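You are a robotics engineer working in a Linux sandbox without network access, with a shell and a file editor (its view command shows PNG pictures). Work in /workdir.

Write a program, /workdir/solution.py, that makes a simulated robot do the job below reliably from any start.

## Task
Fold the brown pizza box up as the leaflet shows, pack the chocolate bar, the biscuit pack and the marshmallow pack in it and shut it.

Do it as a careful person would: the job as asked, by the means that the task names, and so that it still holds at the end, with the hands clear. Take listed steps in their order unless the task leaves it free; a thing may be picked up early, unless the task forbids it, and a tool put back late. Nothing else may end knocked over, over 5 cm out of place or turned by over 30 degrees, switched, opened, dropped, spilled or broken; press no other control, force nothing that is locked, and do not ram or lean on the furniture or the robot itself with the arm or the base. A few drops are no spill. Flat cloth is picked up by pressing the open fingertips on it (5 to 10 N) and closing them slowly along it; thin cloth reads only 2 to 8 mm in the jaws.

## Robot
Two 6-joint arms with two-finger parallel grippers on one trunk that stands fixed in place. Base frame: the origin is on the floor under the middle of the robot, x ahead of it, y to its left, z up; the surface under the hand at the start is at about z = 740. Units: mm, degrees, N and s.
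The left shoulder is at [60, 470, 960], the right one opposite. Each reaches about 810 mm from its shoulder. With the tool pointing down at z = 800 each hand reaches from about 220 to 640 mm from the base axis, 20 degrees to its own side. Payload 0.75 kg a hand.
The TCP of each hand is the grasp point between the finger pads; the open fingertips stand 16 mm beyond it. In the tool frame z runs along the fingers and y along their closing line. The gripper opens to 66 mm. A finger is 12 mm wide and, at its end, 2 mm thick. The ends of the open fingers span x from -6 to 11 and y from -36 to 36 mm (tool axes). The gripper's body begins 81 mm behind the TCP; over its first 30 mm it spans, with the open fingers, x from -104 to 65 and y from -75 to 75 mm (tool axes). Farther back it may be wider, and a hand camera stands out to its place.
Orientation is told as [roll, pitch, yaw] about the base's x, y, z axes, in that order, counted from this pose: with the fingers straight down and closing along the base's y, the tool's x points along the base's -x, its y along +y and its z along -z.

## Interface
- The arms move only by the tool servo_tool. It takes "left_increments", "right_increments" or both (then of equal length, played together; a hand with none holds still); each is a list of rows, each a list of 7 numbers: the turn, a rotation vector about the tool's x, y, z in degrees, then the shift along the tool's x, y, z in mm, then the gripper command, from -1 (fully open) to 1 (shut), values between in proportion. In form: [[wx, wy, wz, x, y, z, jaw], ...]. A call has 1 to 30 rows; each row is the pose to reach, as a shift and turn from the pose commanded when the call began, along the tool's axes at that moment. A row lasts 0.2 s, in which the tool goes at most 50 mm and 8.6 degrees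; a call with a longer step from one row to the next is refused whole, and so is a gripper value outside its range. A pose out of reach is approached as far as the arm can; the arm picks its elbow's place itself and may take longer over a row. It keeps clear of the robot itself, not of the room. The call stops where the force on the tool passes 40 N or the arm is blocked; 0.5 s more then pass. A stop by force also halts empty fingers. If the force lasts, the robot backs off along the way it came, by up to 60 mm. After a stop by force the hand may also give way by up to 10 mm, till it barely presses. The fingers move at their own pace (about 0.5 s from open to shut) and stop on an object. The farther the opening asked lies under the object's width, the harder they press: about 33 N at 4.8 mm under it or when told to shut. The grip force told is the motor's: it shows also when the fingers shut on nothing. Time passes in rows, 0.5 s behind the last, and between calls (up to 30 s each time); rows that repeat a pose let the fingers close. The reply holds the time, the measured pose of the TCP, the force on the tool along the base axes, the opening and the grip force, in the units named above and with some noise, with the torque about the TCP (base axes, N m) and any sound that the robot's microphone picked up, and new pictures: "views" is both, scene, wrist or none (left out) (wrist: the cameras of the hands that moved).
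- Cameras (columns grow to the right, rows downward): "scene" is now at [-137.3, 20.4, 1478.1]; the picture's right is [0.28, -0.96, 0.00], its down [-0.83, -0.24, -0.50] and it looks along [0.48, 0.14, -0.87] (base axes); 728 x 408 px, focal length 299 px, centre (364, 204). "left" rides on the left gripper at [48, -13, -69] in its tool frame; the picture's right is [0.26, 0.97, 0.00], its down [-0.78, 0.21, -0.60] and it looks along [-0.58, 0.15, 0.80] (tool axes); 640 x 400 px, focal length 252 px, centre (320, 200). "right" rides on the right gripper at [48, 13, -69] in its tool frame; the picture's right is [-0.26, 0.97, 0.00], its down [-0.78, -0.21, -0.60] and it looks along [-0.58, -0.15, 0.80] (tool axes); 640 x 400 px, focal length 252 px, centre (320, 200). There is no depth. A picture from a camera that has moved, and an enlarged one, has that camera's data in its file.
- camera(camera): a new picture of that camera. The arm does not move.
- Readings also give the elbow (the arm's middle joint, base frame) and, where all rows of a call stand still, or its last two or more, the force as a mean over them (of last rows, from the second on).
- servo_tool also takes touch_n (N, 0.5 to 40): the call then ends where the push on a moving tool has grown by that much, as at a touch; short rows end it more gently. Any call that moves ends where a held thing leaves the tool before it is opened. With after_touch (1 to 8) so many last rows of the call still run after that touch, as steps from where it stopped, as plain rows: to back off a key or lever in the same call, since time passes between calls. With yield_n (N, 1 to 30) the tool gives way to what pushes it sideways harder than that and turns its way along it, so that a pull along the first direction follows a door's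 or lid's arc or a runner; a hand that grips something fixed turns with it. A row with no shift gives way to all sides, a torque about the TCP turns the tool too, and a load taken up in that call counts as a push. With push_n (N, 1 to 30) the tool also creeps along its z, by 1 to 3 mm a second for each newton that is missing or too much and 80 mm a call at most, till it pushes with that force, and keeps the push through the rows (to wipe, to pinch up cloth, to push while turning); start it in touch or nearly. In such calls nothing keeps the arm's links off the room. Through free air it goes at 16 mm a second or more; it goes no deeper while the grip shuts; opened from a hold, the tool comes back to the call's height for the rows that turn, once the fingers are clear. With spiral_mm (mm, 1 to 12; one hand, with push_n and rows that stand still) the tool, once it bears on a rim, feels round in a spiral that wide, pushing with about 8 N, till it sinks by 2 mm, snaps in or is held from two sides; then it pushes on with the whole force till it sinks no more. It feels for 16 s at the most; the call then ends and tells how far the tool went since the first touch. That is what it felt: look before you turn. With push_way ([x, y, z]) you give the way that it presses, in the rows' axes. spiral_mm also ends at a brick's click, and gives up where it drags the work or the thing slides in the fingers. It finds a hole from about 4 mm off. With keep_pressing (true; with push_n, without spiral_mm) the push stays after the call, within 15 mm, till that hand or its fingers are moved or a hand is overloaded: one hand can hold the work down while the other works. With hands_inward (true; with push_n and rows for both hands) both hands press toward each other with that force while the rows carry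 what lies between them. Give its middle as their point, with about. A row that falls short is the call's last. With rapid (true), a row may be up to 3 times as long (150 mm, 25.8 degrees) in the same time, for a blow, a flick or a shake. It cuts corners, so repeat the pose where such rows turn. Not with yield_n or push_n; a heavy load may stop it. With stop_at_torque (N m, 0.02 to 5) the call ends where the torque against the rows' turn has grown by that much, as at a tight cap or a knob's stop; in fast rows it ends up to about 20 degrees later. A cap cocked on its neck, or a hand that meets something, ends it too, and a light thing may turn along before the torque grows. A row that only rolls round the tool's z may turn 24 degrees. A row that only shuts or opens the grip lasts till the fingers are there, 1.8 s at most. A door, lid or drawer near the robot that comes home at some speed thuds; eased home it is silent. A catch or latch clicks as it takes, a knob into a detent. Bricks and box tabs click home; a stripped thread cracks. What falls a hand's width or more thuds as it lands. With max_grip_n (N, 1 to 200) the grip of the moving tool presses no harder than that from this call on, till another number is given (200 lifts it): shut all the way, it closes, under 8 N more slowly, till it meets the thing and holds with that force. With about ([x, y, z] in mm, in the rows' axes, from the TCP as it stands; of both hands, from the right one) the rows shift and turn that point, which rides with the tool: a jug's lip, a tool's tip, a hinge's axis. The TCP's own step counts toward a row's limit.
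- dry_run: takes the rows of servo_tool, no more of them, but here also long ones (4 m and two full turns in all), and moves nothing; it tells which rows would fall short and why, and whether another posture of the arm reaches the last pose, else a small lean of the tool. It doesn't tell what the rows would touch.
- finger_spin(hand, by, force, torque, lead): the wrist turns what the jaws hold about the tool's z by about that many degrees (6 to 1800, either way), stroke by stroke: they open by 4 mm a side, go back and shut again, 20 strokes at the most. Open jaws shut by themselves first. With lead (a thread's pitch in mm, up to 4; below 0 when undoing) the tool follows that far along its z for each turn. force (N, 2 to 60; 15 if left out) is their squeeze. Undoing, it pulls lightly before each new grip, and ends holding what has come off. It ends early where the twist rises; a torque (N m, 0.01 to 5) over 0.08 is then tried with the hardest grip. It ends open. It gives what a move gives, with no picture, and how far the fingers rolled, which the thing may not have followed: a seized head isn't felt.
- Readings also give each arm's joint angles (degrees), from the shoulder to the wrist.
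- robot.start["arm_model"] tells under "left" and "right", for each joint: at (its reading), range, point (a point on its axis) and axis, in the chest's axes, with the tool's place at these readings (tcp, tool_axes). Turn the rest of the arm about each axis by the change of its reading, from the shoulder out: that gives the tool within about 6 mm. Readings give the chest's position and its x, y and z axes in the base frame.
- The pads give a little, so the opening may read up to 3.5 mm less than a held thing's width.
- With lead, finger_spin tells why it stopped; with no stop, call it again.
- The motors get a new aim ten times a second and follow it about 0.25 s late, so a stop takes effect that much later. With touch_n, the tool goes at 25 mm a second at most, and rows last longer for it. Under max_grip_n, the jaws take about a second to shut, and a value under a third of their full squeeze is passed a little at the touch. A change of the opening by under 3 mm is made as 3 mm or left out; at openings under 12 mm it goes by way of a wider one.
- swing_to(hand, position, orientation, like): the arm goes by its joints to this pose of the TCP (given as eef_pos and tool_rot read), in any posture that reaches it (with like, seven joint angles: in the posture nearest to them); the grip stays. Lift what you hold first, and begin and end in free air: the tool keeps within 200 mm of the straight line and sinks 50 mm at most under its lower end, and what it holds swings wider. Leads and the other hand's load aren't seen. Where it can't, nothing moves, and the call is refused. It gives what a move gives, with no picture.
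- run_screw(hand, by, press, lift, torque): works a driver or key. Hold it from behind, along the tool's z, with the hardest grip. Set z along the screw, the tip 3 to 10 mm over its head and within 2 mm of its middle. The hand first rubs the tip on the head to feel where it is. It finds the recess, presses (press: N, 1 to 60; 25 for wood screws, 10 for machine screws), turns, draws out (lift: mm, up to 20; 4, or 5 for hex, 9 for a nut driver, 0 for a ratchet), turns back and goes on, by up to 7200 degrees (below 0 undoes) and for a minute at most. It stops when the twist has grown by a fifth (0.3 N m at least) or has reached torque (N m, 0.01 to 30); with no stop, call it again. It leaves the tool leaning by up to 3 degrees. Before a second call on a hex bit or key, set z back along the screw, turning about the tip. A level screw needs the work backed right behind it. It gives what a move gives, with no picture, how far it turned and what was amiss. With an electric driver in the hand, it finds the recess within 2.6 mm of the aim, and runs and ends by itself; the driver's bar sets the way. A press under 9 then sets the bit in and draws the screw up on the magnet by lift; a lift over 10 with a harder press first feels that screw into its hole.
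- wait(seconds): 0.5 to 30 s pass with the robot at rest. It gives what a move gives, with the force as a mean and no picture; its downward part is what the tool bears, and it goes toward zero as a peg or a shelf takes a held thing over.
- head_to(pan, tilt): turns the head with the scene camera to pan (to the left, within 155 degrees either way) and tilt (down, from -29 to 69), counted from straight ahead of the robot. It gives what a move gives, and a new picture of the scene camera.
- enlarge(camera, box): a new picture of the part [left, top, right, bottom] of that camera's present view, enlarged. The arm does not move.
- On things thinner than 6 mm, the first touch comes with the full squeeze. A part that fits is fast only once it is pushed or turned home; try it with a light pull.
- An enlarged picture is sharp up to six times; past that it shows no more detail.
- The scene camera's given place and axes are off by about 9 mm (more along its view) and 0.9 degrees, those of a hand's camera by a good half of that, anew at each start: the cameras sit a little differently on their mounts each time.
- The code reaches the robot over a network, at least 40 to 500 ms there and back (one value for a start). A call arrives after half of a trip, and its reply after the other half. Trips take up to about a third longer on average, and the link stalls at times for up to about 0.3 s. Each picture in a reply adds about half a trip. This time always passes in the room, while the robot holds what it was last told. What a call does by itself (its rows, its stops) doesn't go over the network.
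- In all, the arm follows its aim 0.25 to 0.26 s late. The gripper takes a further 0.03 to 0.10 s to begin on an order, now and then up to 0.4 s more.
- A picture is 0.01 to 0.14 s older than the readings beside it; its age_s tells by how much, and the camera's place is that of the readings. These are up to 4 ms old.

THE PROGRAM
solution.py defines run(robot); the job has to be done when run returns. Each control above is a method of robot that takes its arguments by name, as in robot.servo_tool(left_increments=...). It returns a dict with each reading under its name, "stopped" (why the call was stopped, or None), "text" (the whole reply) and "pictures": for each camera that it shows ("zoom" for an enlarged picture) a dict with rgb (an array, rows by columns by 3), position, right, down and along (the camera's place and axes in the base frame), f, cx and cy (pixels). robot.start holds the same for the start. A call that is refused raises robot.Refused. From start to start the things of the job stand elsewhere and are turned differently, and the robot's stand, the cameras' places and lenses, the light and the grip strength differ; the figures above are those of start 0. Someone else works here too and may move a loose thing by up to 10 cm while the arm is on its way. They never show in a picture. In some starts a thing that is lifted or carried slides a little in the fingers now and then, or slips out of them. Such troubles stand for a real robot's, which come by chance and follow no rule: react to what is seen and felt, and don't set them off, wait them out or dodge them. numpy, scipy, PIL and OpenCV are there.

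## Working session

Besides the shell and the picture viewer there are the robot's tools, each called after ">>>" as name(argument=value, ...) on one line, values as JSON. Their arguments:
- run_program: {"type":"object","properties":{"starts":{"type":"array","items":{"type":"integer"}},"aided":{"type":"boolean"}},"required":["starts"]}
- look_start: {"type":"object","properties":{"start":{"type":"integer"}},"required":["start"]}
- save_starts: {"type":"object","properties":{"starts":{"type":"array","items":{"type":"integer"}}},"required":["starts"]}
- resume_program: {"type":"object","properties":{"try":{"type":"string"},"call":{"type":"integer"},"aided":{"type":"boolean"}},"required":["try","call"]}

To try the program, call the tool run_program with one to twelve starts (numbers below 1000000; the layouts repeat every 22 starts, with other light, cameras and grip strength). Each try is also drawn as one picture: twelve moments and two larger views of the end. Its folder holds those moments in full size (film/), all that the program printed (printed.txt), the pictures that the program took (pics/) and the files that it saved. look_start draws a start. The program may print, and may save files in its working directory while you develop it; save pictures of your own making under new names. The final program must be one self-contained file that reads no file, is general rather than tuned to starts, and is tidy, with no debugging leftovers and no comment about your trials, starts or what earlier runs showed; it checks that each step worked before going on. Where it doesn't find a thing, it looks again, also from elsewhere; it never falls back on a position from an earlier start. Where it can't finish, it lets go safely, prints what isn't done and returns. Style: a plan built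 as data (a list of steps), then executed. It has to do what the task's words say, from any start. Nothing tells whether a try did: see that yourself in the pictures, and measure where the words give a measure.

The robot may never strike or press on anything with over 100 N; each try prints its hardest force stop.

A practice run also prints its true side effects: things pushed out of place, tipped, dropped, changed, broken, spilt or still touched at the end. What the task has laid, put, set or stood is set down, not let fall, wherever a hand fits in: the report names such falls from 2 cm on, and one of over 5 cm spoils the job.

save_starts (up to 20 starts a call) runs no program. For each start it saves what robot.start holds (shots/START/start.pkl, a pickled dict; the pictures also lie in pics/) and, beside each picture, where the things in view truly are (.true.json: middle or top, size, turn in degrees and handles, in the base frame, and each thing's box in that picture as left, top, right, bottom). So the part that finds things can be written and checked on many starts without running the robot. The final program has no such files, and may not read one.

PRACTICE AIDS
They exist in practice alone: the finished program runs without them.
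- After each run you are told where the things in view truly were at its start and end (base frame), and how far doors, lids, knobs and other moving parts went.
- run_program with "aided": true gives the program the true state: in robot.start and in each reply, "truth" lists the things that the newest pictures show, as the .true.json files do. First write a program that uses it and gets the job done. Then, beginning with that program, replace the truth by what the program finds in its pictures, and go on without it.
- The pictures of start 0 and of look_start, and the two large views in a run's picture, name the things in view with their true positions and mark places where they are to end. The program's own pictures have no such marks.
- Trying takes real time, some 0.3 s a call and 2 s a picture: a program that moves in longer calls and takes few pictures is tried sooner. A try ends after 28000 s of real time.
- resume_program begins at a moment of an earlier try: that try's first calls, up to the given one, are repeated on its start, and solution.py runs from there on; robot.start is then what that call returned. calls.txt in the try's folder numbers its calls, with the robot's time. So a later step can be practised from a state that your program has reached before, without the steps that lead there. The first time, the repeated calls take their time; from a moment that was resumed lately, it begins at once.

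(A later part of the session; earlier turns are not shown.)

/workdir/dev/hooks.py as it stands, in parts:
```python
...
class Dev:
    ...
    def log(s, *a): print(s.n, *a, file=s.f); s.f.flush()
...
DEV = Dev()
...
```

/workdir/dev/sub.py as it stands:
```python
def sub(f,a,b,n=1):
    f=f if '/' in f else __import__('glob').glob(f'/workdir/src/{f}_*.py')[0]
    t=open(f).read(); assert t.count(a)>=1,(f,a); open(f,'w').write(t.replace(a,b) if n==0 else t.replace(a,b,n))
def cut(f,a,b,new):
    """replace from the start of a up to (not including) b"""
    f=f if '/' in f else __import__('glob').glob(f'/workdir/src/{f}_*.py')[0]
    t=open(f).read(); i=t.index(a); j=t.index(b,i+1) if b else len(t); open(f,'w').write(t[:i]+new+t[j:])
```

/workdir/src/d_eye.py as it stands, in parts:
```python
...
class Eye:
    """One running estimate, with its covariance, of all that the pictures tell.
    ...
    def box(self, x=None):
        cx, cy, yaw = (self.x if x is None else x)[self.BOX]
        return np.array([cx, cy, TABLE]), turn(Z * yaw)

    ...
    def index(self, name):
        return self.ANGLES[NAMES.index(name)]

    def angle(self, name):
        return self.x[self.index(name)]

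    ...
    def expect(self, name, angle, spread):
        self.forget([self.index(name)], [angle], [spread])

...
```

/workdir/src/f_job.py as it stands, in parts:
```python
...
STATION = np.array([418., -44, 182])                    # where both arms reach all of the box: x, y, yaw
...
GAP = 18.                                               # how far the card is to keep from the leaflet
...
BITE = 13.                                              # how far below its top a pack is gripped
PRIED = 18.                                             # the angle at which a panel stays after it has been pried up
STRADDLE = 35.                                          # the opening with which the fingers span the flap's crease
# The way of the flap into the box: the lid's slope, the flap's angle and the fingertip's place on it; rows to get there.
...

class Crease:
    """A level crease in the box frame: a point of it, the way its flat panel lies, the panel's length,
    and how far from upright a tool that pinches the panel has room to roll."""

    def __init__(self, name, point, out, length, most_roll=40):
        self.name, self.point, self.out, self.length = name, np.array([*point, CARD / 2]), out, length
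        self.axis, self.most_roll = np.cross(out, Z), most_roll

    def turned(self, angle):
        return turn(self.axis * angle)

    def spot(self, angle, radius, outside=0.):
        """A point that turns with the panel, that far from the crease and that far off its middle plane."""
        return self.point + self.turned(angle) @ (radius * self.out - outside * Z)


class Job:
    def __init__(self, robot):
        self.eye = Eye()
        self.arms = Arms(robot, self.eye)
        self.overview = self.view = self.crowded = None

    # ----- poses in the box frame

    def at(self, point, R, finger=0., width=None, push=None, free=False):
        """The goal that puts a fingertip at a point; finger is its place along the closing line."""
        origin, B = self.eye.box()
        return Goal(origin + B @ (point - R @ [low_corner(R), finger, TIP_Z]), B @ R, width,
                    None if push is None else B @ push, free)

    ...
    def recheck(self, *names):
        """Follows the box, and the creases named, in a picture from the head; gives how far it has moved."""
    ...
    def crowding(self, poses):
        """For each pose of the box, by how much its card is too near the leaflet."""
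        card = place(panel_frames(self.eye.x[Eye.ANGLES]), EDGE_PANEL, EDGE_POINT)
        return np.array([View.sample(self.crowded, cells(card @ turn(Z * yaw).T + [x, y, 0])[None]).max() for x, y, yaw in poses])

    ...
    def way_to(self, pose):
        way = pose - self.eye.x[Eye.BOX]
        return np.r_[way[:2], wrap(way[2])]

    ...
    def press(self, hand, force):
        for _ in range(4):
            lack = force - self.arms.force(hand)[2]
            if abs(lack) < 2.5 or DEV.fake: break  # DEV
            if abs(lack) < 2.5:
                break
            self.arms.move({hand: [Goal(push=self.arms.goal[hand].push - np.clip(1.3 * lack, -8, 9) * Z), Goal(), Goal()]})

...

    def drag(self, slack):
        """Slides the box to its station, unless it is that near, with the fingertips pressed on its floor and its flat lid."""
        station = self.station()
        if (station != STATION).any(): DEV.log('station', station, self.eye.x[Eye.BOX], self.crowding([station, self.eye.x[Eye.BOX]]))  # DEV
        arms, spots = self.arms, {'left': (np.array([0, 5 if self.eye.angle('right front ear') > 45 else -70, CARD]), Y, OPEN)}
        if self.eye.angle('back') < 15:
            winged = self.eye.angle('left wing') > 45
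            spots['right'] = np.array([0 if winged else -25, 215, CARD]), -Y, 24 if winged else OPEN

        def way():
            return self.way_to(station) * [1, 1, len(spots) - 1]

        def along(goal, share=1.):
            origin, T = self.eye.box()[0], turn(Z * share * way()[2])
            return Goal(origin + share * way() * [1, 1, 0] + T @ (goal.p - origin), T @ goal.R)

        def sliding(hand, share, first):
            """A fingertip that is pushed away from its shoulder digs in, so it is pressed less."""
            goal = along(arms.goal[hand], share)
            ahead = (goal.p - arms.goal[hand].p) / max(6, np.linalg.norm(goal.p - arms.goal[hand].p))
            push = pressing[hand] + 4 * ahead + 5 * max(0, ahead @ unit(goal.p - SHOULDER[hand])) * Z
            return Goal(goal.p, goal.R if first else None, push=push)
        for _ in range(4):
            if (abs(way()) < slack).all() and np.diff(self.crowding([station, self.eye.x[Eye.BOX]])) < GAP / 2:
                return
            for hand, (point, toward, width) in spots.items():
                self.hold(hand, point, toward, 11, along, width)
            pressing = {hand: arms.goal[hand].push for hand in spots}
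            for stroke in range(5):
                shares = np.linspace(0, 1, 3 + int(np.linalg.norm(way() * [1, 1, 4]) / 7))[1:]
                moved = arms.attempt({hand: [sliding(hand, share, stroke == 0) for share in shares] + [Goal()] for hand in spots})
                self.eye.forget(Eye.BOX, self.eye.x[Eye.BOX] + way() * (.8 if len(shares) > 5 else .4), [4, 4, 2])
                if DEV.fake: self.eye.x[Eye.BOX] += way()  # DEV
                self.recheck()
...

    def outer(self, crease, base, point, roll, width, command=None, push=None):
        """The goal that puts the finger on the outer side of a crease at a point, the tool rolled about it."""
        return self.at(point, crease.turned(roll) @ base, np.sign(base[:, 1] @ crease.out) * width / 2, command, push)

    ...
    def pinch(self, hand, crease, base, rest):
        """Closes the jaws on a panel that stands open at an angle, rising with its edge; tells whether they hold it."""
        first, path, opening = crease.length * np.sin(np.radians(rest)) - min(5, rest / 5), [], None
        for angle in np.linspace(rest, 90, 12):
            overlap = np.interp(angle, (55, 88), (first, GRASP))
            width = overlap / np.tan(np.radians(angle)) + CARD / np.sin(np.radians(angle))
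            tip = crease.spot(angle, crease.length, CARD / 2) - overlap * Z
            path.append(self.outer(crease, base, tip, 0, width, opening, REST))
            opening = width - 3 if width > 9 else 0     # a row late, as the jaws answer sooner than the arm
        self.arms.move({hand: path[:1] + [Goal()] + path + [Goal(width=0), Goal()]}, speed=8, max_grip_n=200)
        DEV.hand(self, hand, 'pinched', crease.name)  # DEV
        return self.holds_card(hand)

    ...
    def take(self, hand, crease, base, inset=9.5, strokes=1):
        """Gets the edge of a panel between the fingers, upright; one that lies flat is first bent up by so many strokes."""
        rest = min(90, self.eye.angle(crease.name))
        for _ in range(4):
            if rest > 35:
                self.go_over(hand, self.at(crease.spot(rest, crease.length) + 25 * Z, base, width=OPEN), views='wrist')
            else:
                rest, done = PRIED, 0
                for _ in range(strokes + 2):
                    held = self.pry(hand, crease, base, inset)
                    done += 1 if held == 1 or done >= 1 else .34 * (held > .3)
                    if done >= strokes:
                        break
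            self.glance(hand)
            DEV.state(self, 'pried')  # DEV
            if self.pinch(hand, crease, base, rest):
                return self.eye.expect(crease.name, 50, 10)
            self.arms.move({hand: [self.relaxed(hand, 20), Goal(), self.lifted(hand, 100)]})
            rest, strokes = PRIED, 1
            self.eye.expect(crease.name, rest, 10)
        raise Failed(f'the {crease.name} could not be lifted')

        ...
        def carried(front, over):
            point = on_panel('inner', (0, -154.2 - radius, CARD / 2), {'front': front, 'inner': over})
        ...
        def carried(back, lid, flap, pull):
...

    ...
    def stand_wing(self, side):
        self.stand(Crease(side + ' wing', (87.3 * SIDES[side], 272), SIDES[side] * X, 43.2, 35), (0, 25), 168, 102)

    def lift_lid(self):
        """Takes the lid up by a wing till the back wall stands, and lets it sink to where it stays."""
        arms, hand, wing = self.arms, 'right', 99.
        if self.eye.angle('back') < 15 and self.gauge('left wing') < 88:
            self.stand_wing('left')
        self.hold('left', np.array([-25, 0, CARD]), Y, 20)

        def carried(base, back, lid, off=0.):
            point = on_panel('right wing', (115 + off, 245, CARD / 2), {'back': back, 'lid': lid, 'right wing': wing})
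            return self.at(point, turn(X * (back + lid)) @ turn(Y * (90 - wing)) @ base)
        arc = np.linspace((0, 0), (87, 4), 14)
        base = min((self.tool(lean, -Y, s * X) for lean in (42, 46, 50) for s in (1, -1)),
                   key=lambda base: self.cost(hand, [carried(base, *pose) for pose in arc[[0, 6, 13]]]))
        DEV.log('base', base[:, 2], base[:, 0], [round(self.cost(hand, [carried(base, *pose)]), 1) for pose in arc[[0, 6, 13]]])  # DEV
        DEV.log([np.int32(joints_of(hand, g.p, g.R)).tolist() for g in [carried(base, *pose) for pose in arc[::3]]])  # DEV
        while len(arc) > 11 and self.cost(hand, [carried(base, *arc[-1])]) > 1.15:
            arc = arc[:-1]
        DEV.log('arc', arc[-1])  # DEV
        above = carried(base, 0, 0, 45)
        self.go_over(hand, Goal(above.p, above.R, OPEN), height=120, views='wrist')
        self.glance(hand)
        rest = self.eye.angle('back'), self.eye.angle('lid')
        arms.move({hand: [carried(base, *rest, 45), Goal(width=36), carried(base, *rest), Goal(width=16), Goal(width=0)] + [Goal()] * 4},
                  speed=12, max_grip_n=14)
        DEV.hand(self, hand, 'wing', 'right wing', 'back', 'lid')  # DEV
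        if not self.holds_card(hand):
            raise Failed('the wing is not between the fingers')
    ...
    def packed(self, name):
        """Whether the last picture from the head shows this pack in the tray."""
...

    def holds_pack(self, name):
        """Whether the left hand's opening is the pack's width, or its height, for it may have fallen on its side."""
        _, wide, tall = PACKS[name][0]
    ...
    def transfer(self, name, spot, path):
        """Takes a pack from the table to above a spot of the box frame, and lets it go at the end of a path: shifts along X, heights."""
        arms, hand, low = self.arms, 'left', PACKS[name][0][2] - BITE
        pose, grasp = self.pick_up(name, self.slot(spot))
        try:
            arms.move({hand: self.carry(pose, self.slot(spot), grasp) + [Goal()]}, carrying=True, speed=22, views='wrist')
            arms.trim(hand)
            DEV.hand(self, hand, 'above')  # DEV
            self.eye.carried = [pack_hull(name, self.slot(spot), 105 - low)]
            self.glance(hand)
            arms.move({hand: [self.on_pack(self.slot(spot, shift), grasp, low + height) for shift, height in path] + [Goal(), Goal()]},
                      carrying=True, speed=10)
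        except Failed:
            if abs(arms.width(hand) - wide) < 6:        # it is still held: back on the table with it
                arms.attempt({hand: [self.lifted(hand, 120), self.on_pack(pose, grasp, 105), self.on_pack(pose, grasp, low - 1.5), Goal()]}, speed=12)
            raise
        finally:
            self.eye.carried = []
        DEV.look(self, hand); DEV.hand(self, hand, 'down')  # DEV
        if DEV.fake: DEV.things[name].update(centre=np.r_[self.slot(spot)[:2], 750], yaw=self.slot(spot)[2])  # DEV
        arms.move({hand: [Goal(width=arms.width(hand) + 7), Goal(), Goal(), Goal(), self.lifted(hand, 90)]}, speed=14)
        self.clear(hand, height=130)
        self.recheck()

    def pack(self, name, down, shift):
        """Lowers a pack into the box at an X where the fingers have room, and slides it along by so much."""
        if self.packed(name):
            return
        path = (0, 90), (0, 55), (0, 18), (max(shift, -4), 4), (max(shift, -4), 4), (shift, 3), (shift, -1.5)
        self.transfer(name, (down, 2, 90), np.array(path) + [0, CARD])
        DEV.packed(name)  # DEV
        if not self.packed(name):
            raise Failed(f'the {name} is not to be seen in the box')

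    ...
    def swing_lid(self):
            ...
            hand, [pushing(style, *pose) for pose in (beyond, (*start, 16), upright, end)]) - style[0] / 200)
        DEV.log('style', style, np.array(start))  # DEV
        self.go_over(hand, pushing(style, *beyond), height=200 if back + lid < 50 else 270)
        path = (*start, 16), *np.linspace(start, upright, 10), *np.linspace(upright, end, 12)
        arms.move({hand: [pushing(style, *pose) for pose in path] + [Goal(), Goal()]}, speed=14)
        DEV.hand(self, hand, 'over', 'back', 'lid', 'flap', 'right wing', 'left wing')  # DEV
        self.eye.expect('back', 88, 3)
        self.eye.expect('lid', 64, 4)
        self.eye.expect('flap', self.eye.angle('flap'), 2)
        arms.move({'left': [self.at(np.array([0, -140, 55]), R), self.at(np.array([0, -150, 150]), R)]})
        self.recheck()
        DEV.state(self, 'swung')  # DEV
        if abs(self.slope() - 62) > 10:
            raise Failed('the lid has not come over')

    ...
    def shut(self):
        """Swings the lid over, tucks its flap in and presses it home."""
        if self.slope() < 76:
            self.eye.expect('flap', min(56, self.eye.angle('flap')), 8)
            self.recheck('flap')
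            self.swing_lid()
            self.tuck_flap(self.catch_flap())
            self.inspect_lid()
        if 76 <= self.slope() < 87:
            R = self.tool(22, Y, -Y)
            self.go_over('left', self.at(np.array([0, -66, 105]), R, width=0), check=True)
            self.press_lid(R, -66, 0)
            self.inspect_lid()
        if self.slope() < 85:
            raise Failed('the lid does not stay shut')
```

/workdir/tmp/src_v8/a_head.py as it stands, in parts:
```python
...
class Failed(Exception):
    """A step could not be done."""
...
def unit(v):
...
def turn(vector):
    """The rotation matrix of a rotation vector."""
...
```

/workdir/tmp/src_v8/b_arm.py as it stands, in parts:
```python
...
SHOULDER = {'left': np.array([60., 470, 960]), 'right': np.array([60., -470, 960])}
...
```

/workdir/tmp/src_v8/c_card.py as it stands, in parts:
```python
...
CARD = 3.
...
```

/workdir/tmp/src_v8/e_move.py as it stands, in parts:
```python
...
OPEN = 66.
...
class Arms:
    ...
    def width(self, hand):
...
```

```bash
cd /workdir && for s in 30 52 74 96 206 118 24; do echo "# $s"; awk '/== 14/{f=1} /== 15/{f=0} f' runs/092_start$s/log.txt | sed 's/  */ /g; s/\[ /[/g; s/np.float64//g' | grep -E " base | up r|station| left r|TROUBLE|ck14|^[0-9]+ box" | cut -c1-125; done 2>&1 | head -75
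```

```text
# 30
571 station [414. -32. 178.] [419.7 -25.8 176.8] [0.2 0. ]
575 base [0. -0.8 -0.6] [0. -0.6 0.8] [0.5, 0.5, (1.2)]
581 up r [83 89 145] [80 90 145] F [4 8 -4] w 2.2 g 14.7 rw 97.8 back 75.2 lid 1.6
582 left r [88 173 152] [58 176 149] F [1 1 -2] w 30.1 g 0.0 rw 94.9 back 13.7 lid 1.6
585 TROUBLE perform lift_lid <run_path>.Failed: the lid has not stayed up
585 box [419.4 -25.3 177. ] 0.81 [424.0, -20.0, 741.0] 177.0 0 back 12~1/14 lid -1~1/-2 flap 53~0/51 rbe 86~2/84 rw 95~1/95 l
587 station [418. -28. 180.] [419.5 -25.2 177.1] [0.1 0. ]
606 base [0. -0.8 -0.6] [0. -0.6 0.8] [0.5, 0.5, (1.2)]
612 up r [83 91 146] [81 91 146] F [4 8 -4] w 2.2 g 13.3 rw 98.4 back 74.9 lid 2.6
613 left r [91 175 149] [61 178 145] F [0 0 -4] w 30.3 g 0.1 rw 94.9 back 13.6 lid 2.6
616 TROUBLE perform lift_lid <run_path>.Failed: the lid has not stayed up
616 box [420. -23.1 178.7] 0.8 [424.0, -18.0, 741.0] 179.0 0 back 12~1/14 lid 0~1/-2 flap 53~0/51 rbe 86~2/84 rw 95~1/95 lbe 
618 station [418. -28. 180.] [419.9 -23.1 178.7] [0. 0.]
622 base [0. -0.7 -0.7] [0. 0.7 -0.7] [(1.5), 0.5, (1.6)]
628 up r [82 87 144] [84 86 144] F [7 12 -7] w 2.2 g 13.5 rw 99.0 back 80.0 lid -0.8
629 left r [59 177 145] [89 174 149] F [3 2 0] w 30.4 g 0.1 rw 94.9 back 21.6 lid -0.8
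632 ck14 box [417.8 -23.4 178.4] 0.79 [422.0, -18.0, 741.0] 179.0 0 back 19~1/22 lid 0~1/-2 flap 53~0/51 rbe 86~2/84 rw 95~1/
# 52
522 station [418. -28. 178.] [419.3 -27.4 176.5] [0. 0.]
527 base [0. -0.8 -0.6] [0. -0.6 0.8] [0.5, 0.5, (1.2)]
533 up r [83 89 146] [81 90 146] F [4 9 -7] w 2.4 g 14.2 rw 97.7 back 75.9 lid 0.5
534 left r [90 176 150] [60 178 146] F [0 0 -3] w 30.3 g 0.0 rw 97.7 back 15.7 lid 0.5
537 TROUBLE perform lift_lid <run_path>.Failed: the lid has not stayed up
537 box [418. -25.9 176.5] 0.81 [421.0, -20.0, 741.0] 177.0 0 back 14~1/16 lid -1~1/-1 flap 54~0/52 rbe 87~1/85 rw 97~1/98 lb
539 station [418. -32. 180.] [418.2 -25.9 176.5] [0. 0.]
564 base [0. -0.8 -0.6] [0. -0.6 0.8] [0.5, 0.5, (1.1)]
570 up r [83 71 143] [80 72 143] F [5 11 -6] w 2.2 g 14.6 rw 98.1 back 82.9 lid 0.3
571 left r [90 175 152] [60 177 148] F [0 0 -3] w 30.3 g 0.0 rw 97.7 back 25.0 lid 0.3
574 ck14 box [420.2 -28.6 178.8] 0.77 [424.0, -23.0, 741.0] 179.0 0 back 23~1/25 lid -1~1/-3 flap 54~0/52 rbe 87~1/85 rw 97~1
# 74
553 station [414. -20. 180.] [413.5 -15.1 179.3] [0.1 0. ]
558 base [0. -0.8 -0.6] [0. -0.6 0.8] [0.5, 0.5, (1.3)]
564 up r [84 90 146] [82 90 146] F [4 8 -5] w 2.4 g 13.7 rw 97.2 back 75.8 lid 0.7
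565 left r [90 174 151] [60 177 148] F [0 0 -3] w 30.3 g 0.1 rw 95.1 back 14.7 lid 0.7
568 TROUBLE perform lift_lid <run_path>.Failed: the lid has not stayed up
568 box [413.2 -14.6 179.2] 0.84 [417.0, -9.0, 741.0] 180.0 0 back 13~1/15 lid -0~1/-1 flap 54~0/51 rbe 84~2/83 rw 95~1/95 lb
570 station [414. -32. 180.] [413.1 -14.7 179.1] [0.2 0. ]
590 base [0. -0.8 -0.6] [0. -0.6 0.8] [0.5, 0.5, (1.1)]
596 up r [84 70 144] [81 70 144] F [6 11 -3] w 2.4 g 14.6 rw 98.6 back 83.6 lid 0.2
597 left r [90 176 151] [60 178 148] F [0 0 -3] w 30.3 g 0.1 rw 95.1 back 25.1 lid 0.2
600 ck14 box [414.8 -26.3 178.9] 0.79 [419.0, -21.0, 741.0] 179.0 0 back 23~1/25 lid -2~1/-3 flap 53~0/51 rbe 84~2/83 rw 95~1
# 96
516 station [414. -28. 178.] [419.8 -22.9 177. ] [0. 0.]
520 base [0. -0.8 -0.6] [0. -0.6 0.8] [0.5, 0.5, (1.3)]
526 up r [82 88 147] [80 88 147] F [5 8 -7] w 2.4 g 13.0 rw 98.5 back 76.4 lid 1.8
527 left r [87 176 152] [57 179 148] F [0 0 -3] w 30.3 g 0.1 rw 96.0 back 15.6 lid 1.8
530 TROUBLE perform lift_lid <run_path>.Failed: the lid has not stayed up
530 box [420. -22.3 176.8] 0.81 [424.0, -16.0, 741.0] 177.0 0 back 14~1/16 lid -1~1/-2 flap 52~0/51 rbe 85~2/84 rw 96~1/96 lb
532 station [418. -28. 180.] [420. -22.3 176.8] [0. 0.]
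558 base [0. -0.8 -0.6] [0. -0.6 0.8] [0.5, 0.5, (1.1)]
564 up r [83 71 143] [81 71 143] F [6 10 -4] w 2.1 g 15.1 rw 98.6 back 82.3 lid 1.5
565 left r [89 175 149] [59 178 145] F [0 0 -4] w 30.3 g 0.0 rw 96.0 back 23.9 lid 1.5
568 ck14 box [417.5 -29.4 180.5] 0.77 [422.0, -23.0, 742.0] 181.0 0 back 22~1/24 lid -1~1/-3 flap 52~0/51 rbe 85~2/84 rw 96~1
# 206
619 station [414. -32. 178.] [420. -26.5 175.6] [0.2 0. ]
624 base [0. -0.8 -0.6] [0. -0.6 0.8] [0.5, (0.5), (1.3)]
630 up r [82 90 145] [80 90 145] F [3 9 -5] w 2.4 g 14.2 rw 98.5 back 75.3 lid 2.3
631 left r [89 176 149] [59 179 145] F [0 0 -3] w 30.4 g 0.1 rw 94.8 back 14.5 lid 2.3
634 TROUBLE perform lift_lid <run_path>.Failed: the lid has not stayed up
634 box [419.3 -25.2 175.5] 0.83 [423.0, -20.0, 741.0] 176.0 0 back 13~1/14 lid -0~1/-1 flap 54~0/52 rbe 84~1/84 rw 94~1/95 l
636 station [414. -28. 180.] [419.3 -25.1 175.6] [0. 0.]
659 base [0. -0.8 -0.6] [0. -0.6 0.8] [0.5, 0.5, (1.0)]
665 up r [83 70 143] [81 71 143] F [6 11 -7] w 2.4 g 14.2 rw 98.3 back 84.1 lid -1.3
666 left r [89 175 150] [59 178 147] F [0 0 -3] w 30.4 g 0.1 rw 94.8 back 26.7 lid -2.7
669 ck14 box [413.5 -29.6 179.9] 0.79 [418.0, -24.0, 742.0] 180.0 0 back 25~1/27 lid -2~1/-3 flap 53~0/52 rbe 84~1/84 rw 94~1
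# 118
517 station [414. -32. 178.] [416.8 -32.6 177.5] [0.1 0.4]
522 base [0. -0.8 -0.6] [0. -0.6 0.8] [0.5, 0.5, (1.1)]
528 up r [82 72 143] [80 72 143] F [5 11 -5] w 2.2 g 14.6 rw 99.0 back 82.5 lid 2.2
529 left r [89 174 149] [59 177 146] F [0 0 -3] w 30.2 g 0.1 rw 96.0 back 24.8 lid 2.2
532 ck14 box [416.3 -31.3 177.6] 0.77 [420.0, -26.0, 742.0] 178.0 0 back 23~1/25 lid -1~1/-2 flap 55~0/52 rbe 84~2/84 rw 96~1
# 24
488 base [0. -0.8 -0.6] [0. -0.6 0.8] [0.5, 0.5, (1.0)]
494 up r [83 72 142] [81 72 142] F [6 11 -5] w 2.2 g 14.2 rw 99.7 back 84.1 lid 0.7
```

```bash
cd /workdir && cat > tmp/e.py <<'EOF'
exec(open('dev/sub.py').read())
sub('f',"return self.at(point, turn(X * (back + lid)) @ turn(Y * (90 - wing)) @ base)","return self.at(point, turn(X * (back + lid)) @ turn(Y * (90 - wing)) @ turn(-.14 * X * back) @ base)")
cut('f',"        while len(arc) > 11 and","        above = carried(base, 0, 0, 45)","")
sub('f','''"""Takes the lid up by a wing till the back wall stands, and lets it sink to where it stays."""''','''"""Takes the lid up by a wing, which pivots a little in the jaws, till the back wall stands; lets it sink to where it stays."""''')
sub('f',"            if abs(arms.width(hand) - wide) < 6:        # it is still held: back on the table with it","            if self.holds_pack(name):                   # back on the table with it")
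sub('f',"""        if self.packed(name):
            return
        path =""","""        if name in self.begun and self.packed(name):
            return
        self.begun.add(name)
        path =""")
sub('f',"""        self.overview = self.view = self.crowded = None
""","""        self.overview = self.view = self.crowded = None
        self.begun = set()
""")
EOF
python3 tmp/e.py; ./L 092_start206 26 112 150 | grep -v "^[0-9]* exc" | cut -c1-130 | head -64
```

```text
29 hold [-2.1 4.5 -8.7] l [-28 -83 2] [32 -56 2] F [-2 2 9] w 65.6 g 0.0
37 hold [0. -3.7 -9.3] r [10 220 1] [-56 219 1] F [-1 -3 7] w 66.0 g 0.1
38 STOP stopped in row 4 (right hand): the force on the tool passed its limit at 42 N (the readings are from after the stop); th
41 sought box [352. -158.6 155.7] 0.99 [355.0, -155.0, 742.0] 156.0 0 
41 dragged [62. 142.6 22.3] [-5 7 1] [0 0 4] [0.2 0.2 -0.2] [-0.1 -0. -0. ]
43 dragged box [352.1 -158.4 155.8] 0.99 [355.0, -155.0, 742.0] 156.0 0 
46 hold [-2.1 4.5 -8.7] l [-29 -85 2] [30 -57 2] F [-4 2 10] w 65.6 g 0.0
54 hold [0. -5. -8.7] r [9 220 0] [-57 219 0] F [1 0 16] w 66.0 g 0.1
55 STOP stopped in row 4 (right hand): the force on the tool passed its limit at 40 N (the readings are from after the stop); th
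58 sought box [356.4 -150.4 157.3] 0.98 [359.0, -147.0, 742.0] 158.0 0 
58 dragged [57.6 134.4 20.7] [-4 7 2] [4 2 1] [0.5 0.7 -0.2] [0.2 0.2 -0. ]
61 dragged box [356. -150.8 157.2] 0.99 [359.0, -147.0, 742.0] 158.0 0 
64 hold [0. 7.1 -7.1] l [-33 -71 1] [32 -72 1] F [-4 0 8] w 65.6 g 0.0
72 hold [0. -6.2 -7.9] r [11 218 -1] [-55 217 0] F [0 -4 9] w 66.0 g 0.1
73 STOP stopped in row 7 (right hand): the force on the tool passed its limit at 40 N (the readings are from after the stop); th
76 sought box [367. -131. 160.7] 0.99 [370.0, -127.0, 742.0] 161.0 0 
76 dragged [47. 115. 17.3] [-4 4 2] [2 1 1] [0.6 1. 0.4] [0. -0. -0.1]
79 dragged box [367. -130.7 160.7] 1.0 [370.0, -127.0, 742.0] 161.0 0 
83 hold [0. 6.2 -7.9] l [-33 -71 2] [33 -71 1] F [4 -2 10] w 65.6 g 0.1
90 hold [0. -6.2 -7.9] r [10 218 -1] [-56 217 0] F [-2 -4 9] w 66.0 g 0.1
92 dragged [-0.6 23.1 1.9] [0 -3 10] [-8 -9 21] [4.5 1.4 3. ] [-2. 18.7 3.4]
94 dragged [-3.8 3.4 0.4] [0 -5 10] [-4 -10 23] [3.3 1.6 2.5] [-5.6 19.8 3.5]
97 dragged box [417.8 -18.7 177.7] 0.95 [420.0, -14.0, 742.0] 178.0 0 
97 TROUBLE perform drag Failed: the box could not be brought within reach
97 box [417.8 -18.7 177.7] 0.95 [420.0, -14.0, 742.0] 178.0 0 
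99 station [414. -16. 178.] [417.8 -18.7 177.7] [0.1 2.7]
104 hold [0. 6.2 -7.9] l [-30 -127 1] [35 -128 0] F [-5 5 20] w 65.6 g 0.0
104 base [0. -0.3 -0.9] [0. -0.9 0.3]
112 seat -1.8 -38 r [147 40 -1] [81 39 1] F [-2 -3 20] w 66.0 g 0.1 rs 0.1
```

```bash
cd /workdir && ./L 092_start74 643 735 175 | grep -v "^[0-9]* exc" | sed 's/rbe [^ ]* //; s/lbe [^ ]* //' | cut -c1-165; ls runs/092_start74 runs/092_start74/pics | grep -E "^(l|h)?[67][0-9][0-9]|^[a-z]+6[5-9]" | grep -v -E "json|pkl" | tail -40 | paste -sd' '
```

```text
643 packed [46. 1. 13.] 89.0 0
643 inside marshmallow pack [36.6 2.8] 0.49
643 ck17 box [429.6 -33.5 179.7] 0.78 [434.0, -28.0, 741.0] 180.0 0 back 22~1/24 lid -1~1/-2 flap 53~0/51 rw 95~1/95 lw 96~0/96
643 == 18 shut the lid and tuck its flap in t 1393.2
647 style (62, 1) [22.2 -1.1 130. ]
650 over r [-41 -3 108] [25 -5 109] F [2 4 3] w 66.0 g 0.1 back 90.5 lid 60.1 flap 51.1 rw 95.0 lw 95.8
652 swung box [429.2 -32.3 179.3] 0.72 [434.0, -27.0, 741.0] 180.0 0 lid 56~1/60 flap 25~2/51 rw 95~1/95 lw 96~0/96
655 taken l [0 -67 166] [0 -92 141] F [-2 1 1] w 35.0 g 0.1 back 90.5 lid 60.4 flap 51.1
660 guided [0. 0. 0.] l [-2 -65 128] [-2 -90 104] F [5 -8 2] w 34.7 g 0.0 back 84.9 lid 70.9 flap 70.6 rw 95.0 lw 95.8
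661 box [430.5 -32.4 178.6] 0.96 [435.0, -27.0, 741.0] 179.0 0 back 86~1/85 lid 70~1/71 flap 72~1/71 rw 95~1/95 lw 96~0/96
663 guided [1.7 3.8 0.1] l [-8 -62 125] [-7 -86 100] F [5 -12 3] w 34.3 g 0.1 back 85.1 lid 72.0 flap 69.6 rw 94.9 lw 95.7
664 box [436.3 -37.8 177.4] 0.87 [441.0, -33.0, 741.0] 178.0 0 back 86~1/85 lid 71~1/72 flap 86~7/70 rw 95~1/95 lw 96~0/96
666 guided [7.3 7.7 -2.7] l [-12 -61 122] [-11 -85 97] F [0 -13 7] w 34.3 g 0.0 back 85.2 lid 73.0 flap 69.1 rw 94.8 lw 95.6
667 box [446.5 -45. 176.1] 0.88 [451.0, -40.0, 741.0] 177.0 0 back 86~1/85 lid 72~1/73 flap 97~8/69 rw 95~1/95 lw 96~0/96
669 guided [9. 9. -7.6] l [12 -38 102] [12 -61 78] F [-2 -1 0] w 33.3 g 0.9 back 90.5 lid 68.2 flap 142.6 rw 94.7 lw 95.5
670 box [447.8 -31.6 178.2] 0.97 [452.0, -26.0, 741.0] 179.0 0 lid 68~1/68 flap 97~8/143 rw 95~1/95 lw 96~0/96
672 guided [0.7 -3.3 -8.2] l [14 -46 90] [13 -70 66] F [0 0 0] w 33.7 g 2.3 back 90.5 lid 73.9 flap 142.4 rw 94.7 lw 95.5
674 guided [-8.5 -9. -6. ] l [5 -53 85] [4 -76 61] F [-1 2 0] w 33.7 g 2.1 back 89.9 lid 76.8 flap 142.1 rw 94.7 lw 95.5
676 guided [-9. -9. -6.6] l [3 -53 76] [3 -76 51] F [0 0 0] w 33.7 g 1.7 back 88.7 lid 82.2 flap 141.7 rw 94.7 lw 95.5
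678 rolled l [3 -53 74] [3 -107 53] F [-3 4 0] w 57.8 g 0.0 back 90.1 lid 81.1 flap 97.8 rw 94.7 lw 95.5
680 pressed l [3 -51 72] [3 -104 49] F [2 1 14] w 57.1 g 0.1 back 86.9 lid 85.3 flap 98.7 rw 94.7 lw 95.5
685 box [452.8 -33. 175.4] 0.67 [459.0, -6.0, 741.0] 176.0 0 back 79~3/49 lid 21~3/51 flap 90~3/84 rw 95~1/95 lw 96~0/96
685 TROUBLE perform shut Failed: the lid does not stay shut
685 box [452.8 -33. 175.4] 0.67 [459.0, -6.0, 741.0] 176.0 0 back 79~3/49 lid 21~3/51 flap 90~3/84 rw 95~1/95 lw 96~0/96
691 style (62, -1) [50.7 49.7 25. ]
694 over r [32 -7 111] [-34 -6 111] F [3 4 0] w 66.0 g 0.1 back 84.1 lid 67.2 flap 84.2 rw 94.3 lw 95.5
696 swung box [454.8 -10.4 175.2] 0.92 [459.0, -5.0, 741.0] 176.0 0 back 86~0/84 lid 66~1/67 flap 90~2/84 rw 95~1/94 lw 96~0/96
699 taken l [-1 -52 130] [-1 -77 105] F [2 -1 1] w 35.4 g 0.2 back 84.5 lid 69.2 flap 91.0
705 guided [0. 0. 0.] l [0 -60 126] [0 -85 101] F [-6 3 -1] w 35.4 g 0.7 back 84.9 lid 71.1 flap 84.3 rw 94.3 lw 95.4
706 box [454.9 -10.8 175.1] 0.96 [459.0, -5.0, 741.0] 176.0 0 back 86~0/85 lid 70~1/71 flap 83~1/84 rw 95~1/94 lw 96~0/95
708 guided [0.2 0.8 1.4] l [-2 -57 125] [-2 -82 100] F [1 0 0] w 35.4 g 0.4 back 84.9 lid 71.0 flap 84.3 rw 94.3 lw 95.4
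709 box [454.9 -10.9 175.1] 0.98 [459.0, -5.0, 741.0] 176.0 0 back 86~0/85 lid 70~1/71 flap 88~4/84 rw 95~1/94 lw 96~0/95
711 guided [1.5 1.8 -1.7] l [-1 -54 116] [-1 -79 91] F [1 -1 0] w 35.4 g 0.0 back 85.3 lid 73.2 flap 95.0 rw 94.3 lw 95.4
712 box [454.9 -10.8 175.1] 0.97 [459.0, -5.0, 741.0] 176.0 0 back 87~0/85 lid 72~1/73 flap 97~8/95 rw 95~1/94 lw 96~0/95
714 guided [1.8 3.2 -2.4] l [-1 -53 102] [-1 -78 77] F [0 0 0] w 34.7 g 0.6 back 85.9 lid 77.0 flap 100.2 rw 94.3 lw 95.3
715 box [454.9 -12. 175.1] 0.96 [459.0, -6.0, 741.0] 176.0 0 back 87~0/86 lid 76~1/77 flap 97~8/100 rw 95~1/94 lw 96~0/95
717 guided [2.5 2. -2.6] l [1 -56 93] [1 -80 68] F [0 0 1] w 34.7 g 0.3 back 86.3 lid 79.9 flap 99.7 rw 94.3 lw 95.3
719 guided [1.9 1.5 -2.4] l [1 -56 84] [0 -81 59] F [-2 0 1] w 34.7 g 0.5 back 86.6 lid 82.7 flap 98.1 rw 94.3 lw 95.3
721 guided [1.8 0.8 -2.5] l [0 -57 78] [0 -81 53] F [0 -1 3] w 34.3 g 0.0 back 86.9 lid 84.8 flap 97.2 rw 94.3 lw 95.3
723 rolled l [1 -57 76] [1 -111 54] F [-4 2 0] w 57.8 g 0.2 back 87.3 lid 84.9 flap 91.6 rw 94.3 lw 95.3
725 pressed l [1 -63 55] [1 -117 33] F [5 -3 1] w 57.8 g 0.0 back 89.3 lid 90.4 flap 89.6 rw 94.3 lw 95.3
727 pressed l [0 -63 55] [0 -117 33] F [-1 1 0] w 57.8 g 0.3 back 89.3 lid 90.5 flap 89.5 rw 94.3 lw 95.3
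729 pressed l [0 -63 54] [0 -117 33] F [0 0 1] w 57.8 g 0.1 back 89.3 lid 90.8 flap 89.3 rw 94.3 lw 95.3
734 box [454.6 -11. 175.4] 0.94 [459.0, -5.0, 741.0] 176.0 0 rw 95~1/94 lw 96~0/95
734 ck18 box [454.6 -11. 175.4] 0.94 [459.0, -5.0, 741.0] 176.0 0 rw 95~1/94 lw 96~0/95
734 END t 1556.2
701_zoom.png 707_zoom.png 710_left.png 712_zoom.png 715_left.png 716_zoom.png 719_left.png 720_zoom.png 722_left.png 723_zoom.png 725_left.png 726_zoom.png 728_left.png 730_left.png 732_left.png 734_left.png 736_left.png 741_zoom.png 743_zoom.png 744_zoom.png 746_zoom.png 752_zoom.png 755_left.png 758_zoom.png 762_left.png 763_zoom.png 765_left.png 766_zoom.png 768_left.png 769_zoom.png 771_left.png 772_zoom.png 774_left.png 776_left.png 778_left.png 780_left.png 782_left.png 784_left.png 786_left.png 791_zoom.png
```

```bash
cd /workdir && ./L 092_start118 532 541 150 | grep -E "pack|near"; ./L 092_start203 507 516 150 | grep -E "pack|near"; ./L 092_start203 296 345 150 | grep -v "^[0-9]* exc" | cut -c1-150; grep -n "SWING" src/*.py | head -3
```

```text
532 == 15 pack the chocolate bar t 1320.7
533 pack chocolate bar [608.8 241.7 8.1] 0.75 [606. 248. -171.]
534 near [598.8 240.8 8.5] 0.89 [606. 248. -171.]
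535 near [570.3 204.8 -10.1] 0.35 [641. 208. -174.]
535 TROUBLE perform pack transfer pick_up close_look Failed: the chocolate bar is no longer where it was
539 pack chocolate bar [643.9 200.9 6. ] 0.74 [641. 208. -174.]
540 near [633.9 200.4 7.1] 0.88 [641. 208. -174.]
541 near [631.3 201.1 7.1] 0.74 [641. 208. -174.]
507 == 15 pack the chocolate bar t 1115.2
508 pack chocolate bar [276. 256. 72.] 0.74 [275. 259. -108.]
509 near [277.9 255.4 252. ] 0.78 [275. 259. -108.]
510 near [302.5 214.6 258.6] 0.35 [291. 190. -108.]
510 TROUBLE perform pack transfer pick_up close_look Failed: the chocolate bar is no longer where it was
514 pack chocolate bar [292.4 188.2 72. ] 0.72 [291. 190. -108.]
515 near [293.3 186.3 252. ] 0.81 [291. 190. -108.]
516 near [293.5 186.8 252.3] 0.77 [291. 190. -108.]
297 STOP stopped in row 30 (left hand): the held thing left the tool; the commanded pose is now the measured one
298 over l [-56 -62 41] [-56 -96 16] F [-1 1 5] w 42.5 g 6.4 front 80.8 rim 7.1 inner 118.3 rfe 89.0 rs 88.4 lfe 89.0 ls 89.6
300 shut l [-54 -80 26] [-54 -94 25] F [5 -2 0] w 14.0 g 13.7 front 90.6 rim 37.1 inner 129.9 rfe 90.1 rs 88.4 lfe 90.1 ls 90.3
306 miss [65. -92.5 56. ] [1.7 0.8 0.8]
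307 eased l [-56 -88 23] [-56 -96 23] F [0 -1 0] w 8.3 g 21.8 front 90.5 rim 60.3 inner 119.2
308 eased l [-55 -88 22] [-55 -97 22] F [0 0 0] w 9.0 g 6.4 front 90.5 rim 78.7 inner 101.7
309 TEXT ['heard: click, click']
309 eased l [-55 -86 22] [-55 -98 22] F [0 0 1] w 12.2 g 0.1 front 90.5 rim 80.2 inner 100.1
309 top r [67 -90 55] [67 -90 55] F [-2 -3 22] w 0.0 g 16.5 front 90.5 rim 80.2 inner 100.1
311 STOP stopped in row 4 (right hand): the force on the tool passed its limit at 42 N (the readings are from after the stop); th
311 TROUBLE perform roll_inner lock_tabs press move Stopped: a move ended early: stopped in row 4 (right hand): the force on the tool passed its limit
311 box [427.1 -46.4 179.3] 0.96 [429.0, -44.0, 742.0] 179.0 0 front 50~8/90 rim 0~8/93 inner 32~8/87 rfe 86~2/90 rbe 83~2/84 lfe 85~1/90 lbe 86~1/86
316 ck10 box [427.8 -44.5 179.5] 0.94 [426.0, -43.0, 742.0] 179.0 0 inner 90~1/87 rbe 83~2/84 lbe 86~1/86
316 == 11 crease the back wall and fold the flap t 696.3
321 hold [0. 5. -8.7] l [-35 25 2] [31 24 2] F [-5 8 24] w 65.9 g 0.1
328 seat -2.0 -33 r [1 386 -1] [1 321 2] F [-5 0 19] w 65.9 g 0.0 flap 0.1
330 stage r [1 371 5] [1 326 2] F [4 2 25] w 45.4 g 12.2 flap 8.5
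331 stage r [1 370 9] [1 326 2] F [3 2 26] w 45.0 g 12.1 flap 14.2
332 stage r [2 369 14] [1 326 2] F [6 4 28] w 44.6 g 12.9 flap 20.4
333 stage r [2 367 18] [1 326 2] F [8 3 28] w 44.3 g 12.1 flap 26.1
334 stage r [2 361 27] [1 330 3] F [6 4 18] w 39.6 g 13.2 flap 42.0
335 rolled r [-3 386 28] [-2 321 28] F [-4 -1 -3] w 65.5 g 0.1 flap 17.2
336 pried box [426.8 -43. 179.5] 1.0 [425.0, -41.0, 741.0] 179.0 0 inner 90~1/87 flap 17~2/17 rbe 83~2/84 lbe 87~1/86
337 pinched r [1 333 34] [1 330 34] F [6 1 5] w 2.2 g 22.1 flap 86.7
339 up r [-1 47 263] [-1 45 263] F [6 9 -10] w 2.2 g 21.8 back 90.5 lid -0.0 flap -6.2
342 down r [1 355 23] [1 353 25] F [1 0 3] w 2.9 g 21.7 back 1.1 lid -1.4 flap 47.2
342 l [-35 24 1] [31 23 2] F [-1 3 27] w 65.9 g 0.0
344 bent 102 r [0 324 34] [0 322 34] F [3 0 7] w 2.2 g 21.8 flap 100.6
src/c_card.py:39:SWING = {name: (-60, 110) for name in NAMES if 'ear' in name} | {'lid': (-25, 95), 'back': (0, 95), 'front': (0, 95), 'rim': (0, 95)}
src/d_eye.py:308:        steps = [([self.index(name)], np.arange(*SWING.get(name, (-5, 125)), 5.)[:, None], 0) for name in names]
```

```bash
cd /workdir && cat > tmp/e.py <<'EOF'
exec(open('dev/sub.py').read())
cut('f','class Crease:','    def turned(self, angle):','''class Crease:
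    """A level crease in the box frame: a point of it, the way its flat panel lies and the panel's length; how far from
    upright a tool that pinches the panel has room to roll, the angle at which the panel stays once it has been pried up,
    and how far below its edge the fingers may then take it."""

    def __init__(self, name, point, out, length, most_roll=40, pried=18., bite=np.inf):
        self.name, self.point, self.out, self.length = name, np.array([*point, CARD / 2]), out, length
        self.axis, self.most_roll, self.pried, self.bite = np.cross(out, Z), most_roll, pried, bite

''')
sub('f',"PRIED = 18.                                             # the angle at which a panel stays after it has been pried up\n","")
sub('f',"first, path, opening = crease.length * np.sin(np.radians(rest)) - min(5, rest / 5), [], None","first, path, opening = min(crease.bite, crease.length * np.sin(np.radians(rest)) - min(5, rest / 5)), [], None")
sub('f',"rest, done = PRIED, 0","rest, done = crease.pried, 0")
sub('f',"rest, strokes = PRIED, 1","rest, strokes = crease.pried, 1")
sub('f',"43.2, 35), (0, 25), 168, 102)","43.2, 35, 25, 8.5), (0, 25), 168, 102)")
sub('f',"""            self.eye.expect('flap', min(56, self.eye.angle('flap')), 8)
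            self.recheck('flap')
""","""            if 'lid' in self.begun:                     # the flap may have been folded further
                self.eye.expect('flap', 56, 8)
                self.recheck('flap')
            self.begun.add('lid')
""")
sub('f',"self.eye.expect('flap', self.eye.angle('flap'), 2)","self.eye.expect('flap', max(50, self.eye.angle('flap')), 2)")
cut('f','    def drag(self, slack):','        def along(goal, share=1.):','''    def drag(self, slack):
        """Slides the box to its station, unless it is that near; it is turned only while its lid lies flat."""
        station, flat = self.station(), self.eye.angle('back') < 15
        if (station != STATION).any(): DEV.log('station', station, self.eye.x[Eye.BOX], self.crowding([station, self.eye.x[Eye.BOX]]))  # DEV
        for _ in range(6):
            (origin, B), pose, way = self.eye.box(), self.eye.x[Eye.BOX], self.way_to(station) * [1, 1, flat]
            if (abs(way) < slack).all() and np.diff(self.crowding([station, pose])) < GAP / 2:
                return
            spots = {'left': (np.array([0, 5 if self.eye.angle('right front ear') > 45 else -70, CARD]), Y, OPEN)}
            if np.linalg.norm((origin + 215 * B @ Y - SHOULDER['right'])[:2]) < 305:
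                self.slide(spots, pose + 80 * unit(way * [1, 1, 0]))    # so near its shoulder, the right hand would dig in
                continue
            if flat:
                winged = self.eye.angle('left wing') > 45
                spots['right'] = np.array([0 if winged else -25, 215, CARD]), -Y, 24 if winged else OPEN
            self.slide(spots, station)
        raise Failed('the box could not be brought within reach')

    def slide(self, spots, target):
        """Presses the fingertips on the box, each hand at its spot, and moves it toward a pose; one hand does not turn it."""
        arms = self.arms

        def way():
            return self.way_to(target) * [1, 1, len(spots) - 1]

''')
s=open('src/f_job.py').read()
a=s.index("        for _ in range(4):\n            if (abs(way()) < slack)"); b=s.index("    def outer(self, crease")
body=s[a:b].split('\n')[3:]
body=[l[4:] for l in body if 'could not be brought' not in l]
s=s[:a]+'\n'.join(body)+s[b:]
open('src/f_job.py','w').write(s)
EOF
python3 tmp/e.py; sed -n '/def drag/,/def outer/p' src/f_job.py; grep -n PRIED src/*.py dev/hooks.py
```

```text
    def drag(self, slack):
        """Slides the box to its station, unless it is that near; it is turned only while its lid lies flat."""
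        station, flat = self.station(), self.eye.angle('back') < 15
        if (station != STATION).any(): DEV.log('station', station, self.eye.x[Eye.BOX], self.crowding([station, self.eye.x[Eye.BOX]]))  # DEV
        for _ in range(6):
            (origin, B), pose, way = self.eye.box(), self.eye.x[Eye.BOX], self.way_to(station) * [1, 1, flat]
            if (abs(way) < slack).all() and np.diff(self.crowding([station, pose])) < GAP / 2:
                return
            spots = {'left': (np.array([0, 5 if self.eye.angle('right front ear') > 45 else -70, CARD]), Y, OPEN)}
            if np.linalg.norm((origin + 215 * B @ Y - SHOULDER['right'])[:2]) < 305:
                self.slide(spots, pose + 80 * unit(way * [1, 1, 0]))    # so near its shoulder, the right hand would dig in
                continue
            if flat:
                winged = self.eye.angle('left wing') > 45
                spots['right'] = np.array([0 if winged else -25, 215, CARD]), -Y, 24 if winged else OPEN
            self.slide(spots, station)
        raise Failed('the box could not be brought within reach')

    def slide(self, spots, target):
        """Presses the fingertips on the box, each hand at its spot, and moves it toward a pose; one hand does not turn it."""
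        arms = self.arms

        def way():
            return self.way_to(target) * [1, 1, len(spots) - 1]

        def along(goal, share=1.):
            origin, T = self.eye.box()[0], turn(Z * share * way()[2])
            return Goal(origin + share * way() * [1, 1, 0] + T @ (goal.p - origin), T @ goal.R)

        def sliding(hand, share, first):
            """A fingertip that is pushed away from its shoulder digs in, so it is pressed less."""
            goal = along(arms.goal[hand], share)
            ahead = (goal.p - arms.goal[hand].p) / max(6, np.linalg.norm(goal.p - arms.goal[hand].p))
            push = pressing[hand] + 4 * ahead + 5 * max(0, ahead @ unit(goal.p - SHOULDER[hand])) * Z
            return Goal(goal.p, goal.R if first else None, push=push)
        for hand, (point, toward, width) in spots.items():
            self.hold(hand, point, toward, 11, along, width)
        pressing = {hand: arms.goal[hand].push for hand in spots}
        for stroke in range(5):
            shares = np.linspace(0, 1, 3 + int(np.linalg.norm(way() * [1, 1, 4]) / 7))[1:]
            moved = arms.attempt({hand: [sliding(hand, share, stroke == 0) for share in shares] + [Goal()] for hand in spots})
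            self.eye.forget(Eye.BOX, self.eye.x[Eye.BOX] + way() * (.8 if len(shares) > 5 else .4), [4, 4, 2])
            if DEV.fake: self.eye.x[Eye.BOX] += way()  # DEV
            self.recheck()
            DEV.log('dragged', way(), *[np.int32(arms.force(hand)) for hand in spots], *[arms.goal[hand].p - arms.pose(hand)[0] for hand in spots])  # DEV
            if not moved or (abs(way()) < (5, 6, 1.5)).all():
                break
            for hand in spots:                      # a hand that sticks is pressed less
                lag = np.linalg.norm(arms.goal[hand].p - arms.pose(hand)[0])
                pressing[hand] = pressing[hand] + Z * (lag > 12) * np.clip(arms.force(hand)[2] - 7, 0, 4)
        self.clear(*spots)
        self.recheck()
        DEV.state(self, 'dragged')  # DEV

    def outer(self, crease, base, point, roll, width, command=None, push=None):
```

```bash
cd /workdir && sed -i 's/^            for hand in spots:                      # a hand/            for hand in spots:                          # a hand/' src/f_job.py && python3 build.py dev/all.py && nproc && (K=1 timeout 560 python3 dev/fake2.py 0 2 5 8 11 2>&1 | cut -c1-250 & O=30 timeout 500 python3 dev/fake8.py 2>&1 | cut -c1-250 | tail -20; wait)
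```

```text
2
9 spot [652. 332.] -13.12178354133349 127.87169698876426
22 station [414. -20. 178.] [ 353. -161.  155.] [0.4 0. ]
50 base [ 0.  -0.3 -0.9] [ 0.  -0.9  0.3]
109 station [414. -20. 178.] [414. -20. 178.] [0.4 0.4]
112 base [ 0.  -0.3 -1. ] [ 0.   1.  -0.3]
171 station [414. -20. 178.] [414. -20. 178.] [0.4 0.4]
187 station [414. -20. 178.] [414. -20. 178.] [0.4 0.4]
203 station [414. -20. 178.] [414. -20. 178.] [0.4 0.4]
219 station [414. -20. 178.] [414. -20. 178.] [0.4 0.4]
235 station [414. -20. 178.] [414. -20. 178.] [0.4 0.4]
293 station [414. -20. 178.] [414. -20. 178.] [0.4 0.4]
331 station [414. -20. 178.] [414. -20. 178.] [0. 0.]
334 base [ 0.   0.3 -1. ] [-0.   1.   0.3]
393 station [418. -28. 178.] [414. -20. 178.] [0. 0.]
396 base [ 0.  0. -1.] [-0.  1.  0.]
455 station [418. -28. 178.] [414. -20. 178.] [0. 0.]
458 base [ 0.  -0.7 -0.7] [ 0.   0.7 -0.7] [np.float64(0.9), 0.5, np.float64(1.0)]

[] card -19 | reach 1:16r6 3:18r6 4:12rf 10:17rP 11:11rf 12:19l6 13:19l6 14:19r6 15:2lf 16:12lf 17:11lp 18:18r6 | leaf 9.5:5edge@241 11:21r@322 12:15r@337 | 320r:far592 485l:far600 487l:far594 489l:far594,sh67 490l:far601 508l:pitch 510l:pitch
start 0 calls 522 pics 166 s 801  
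start 2 calls 519 pics 166 s 801  
start 5 calls 520 pics 166 s 801  
start 8 calls 563 pics 189 s 876 320r:far592 485l:far600 487l:far594 489l:far594,sh67 490l:far601 508l:pitch 510l:pitch 7
start 11 calls 519 pics 166 s 798 1r:far592 1
```

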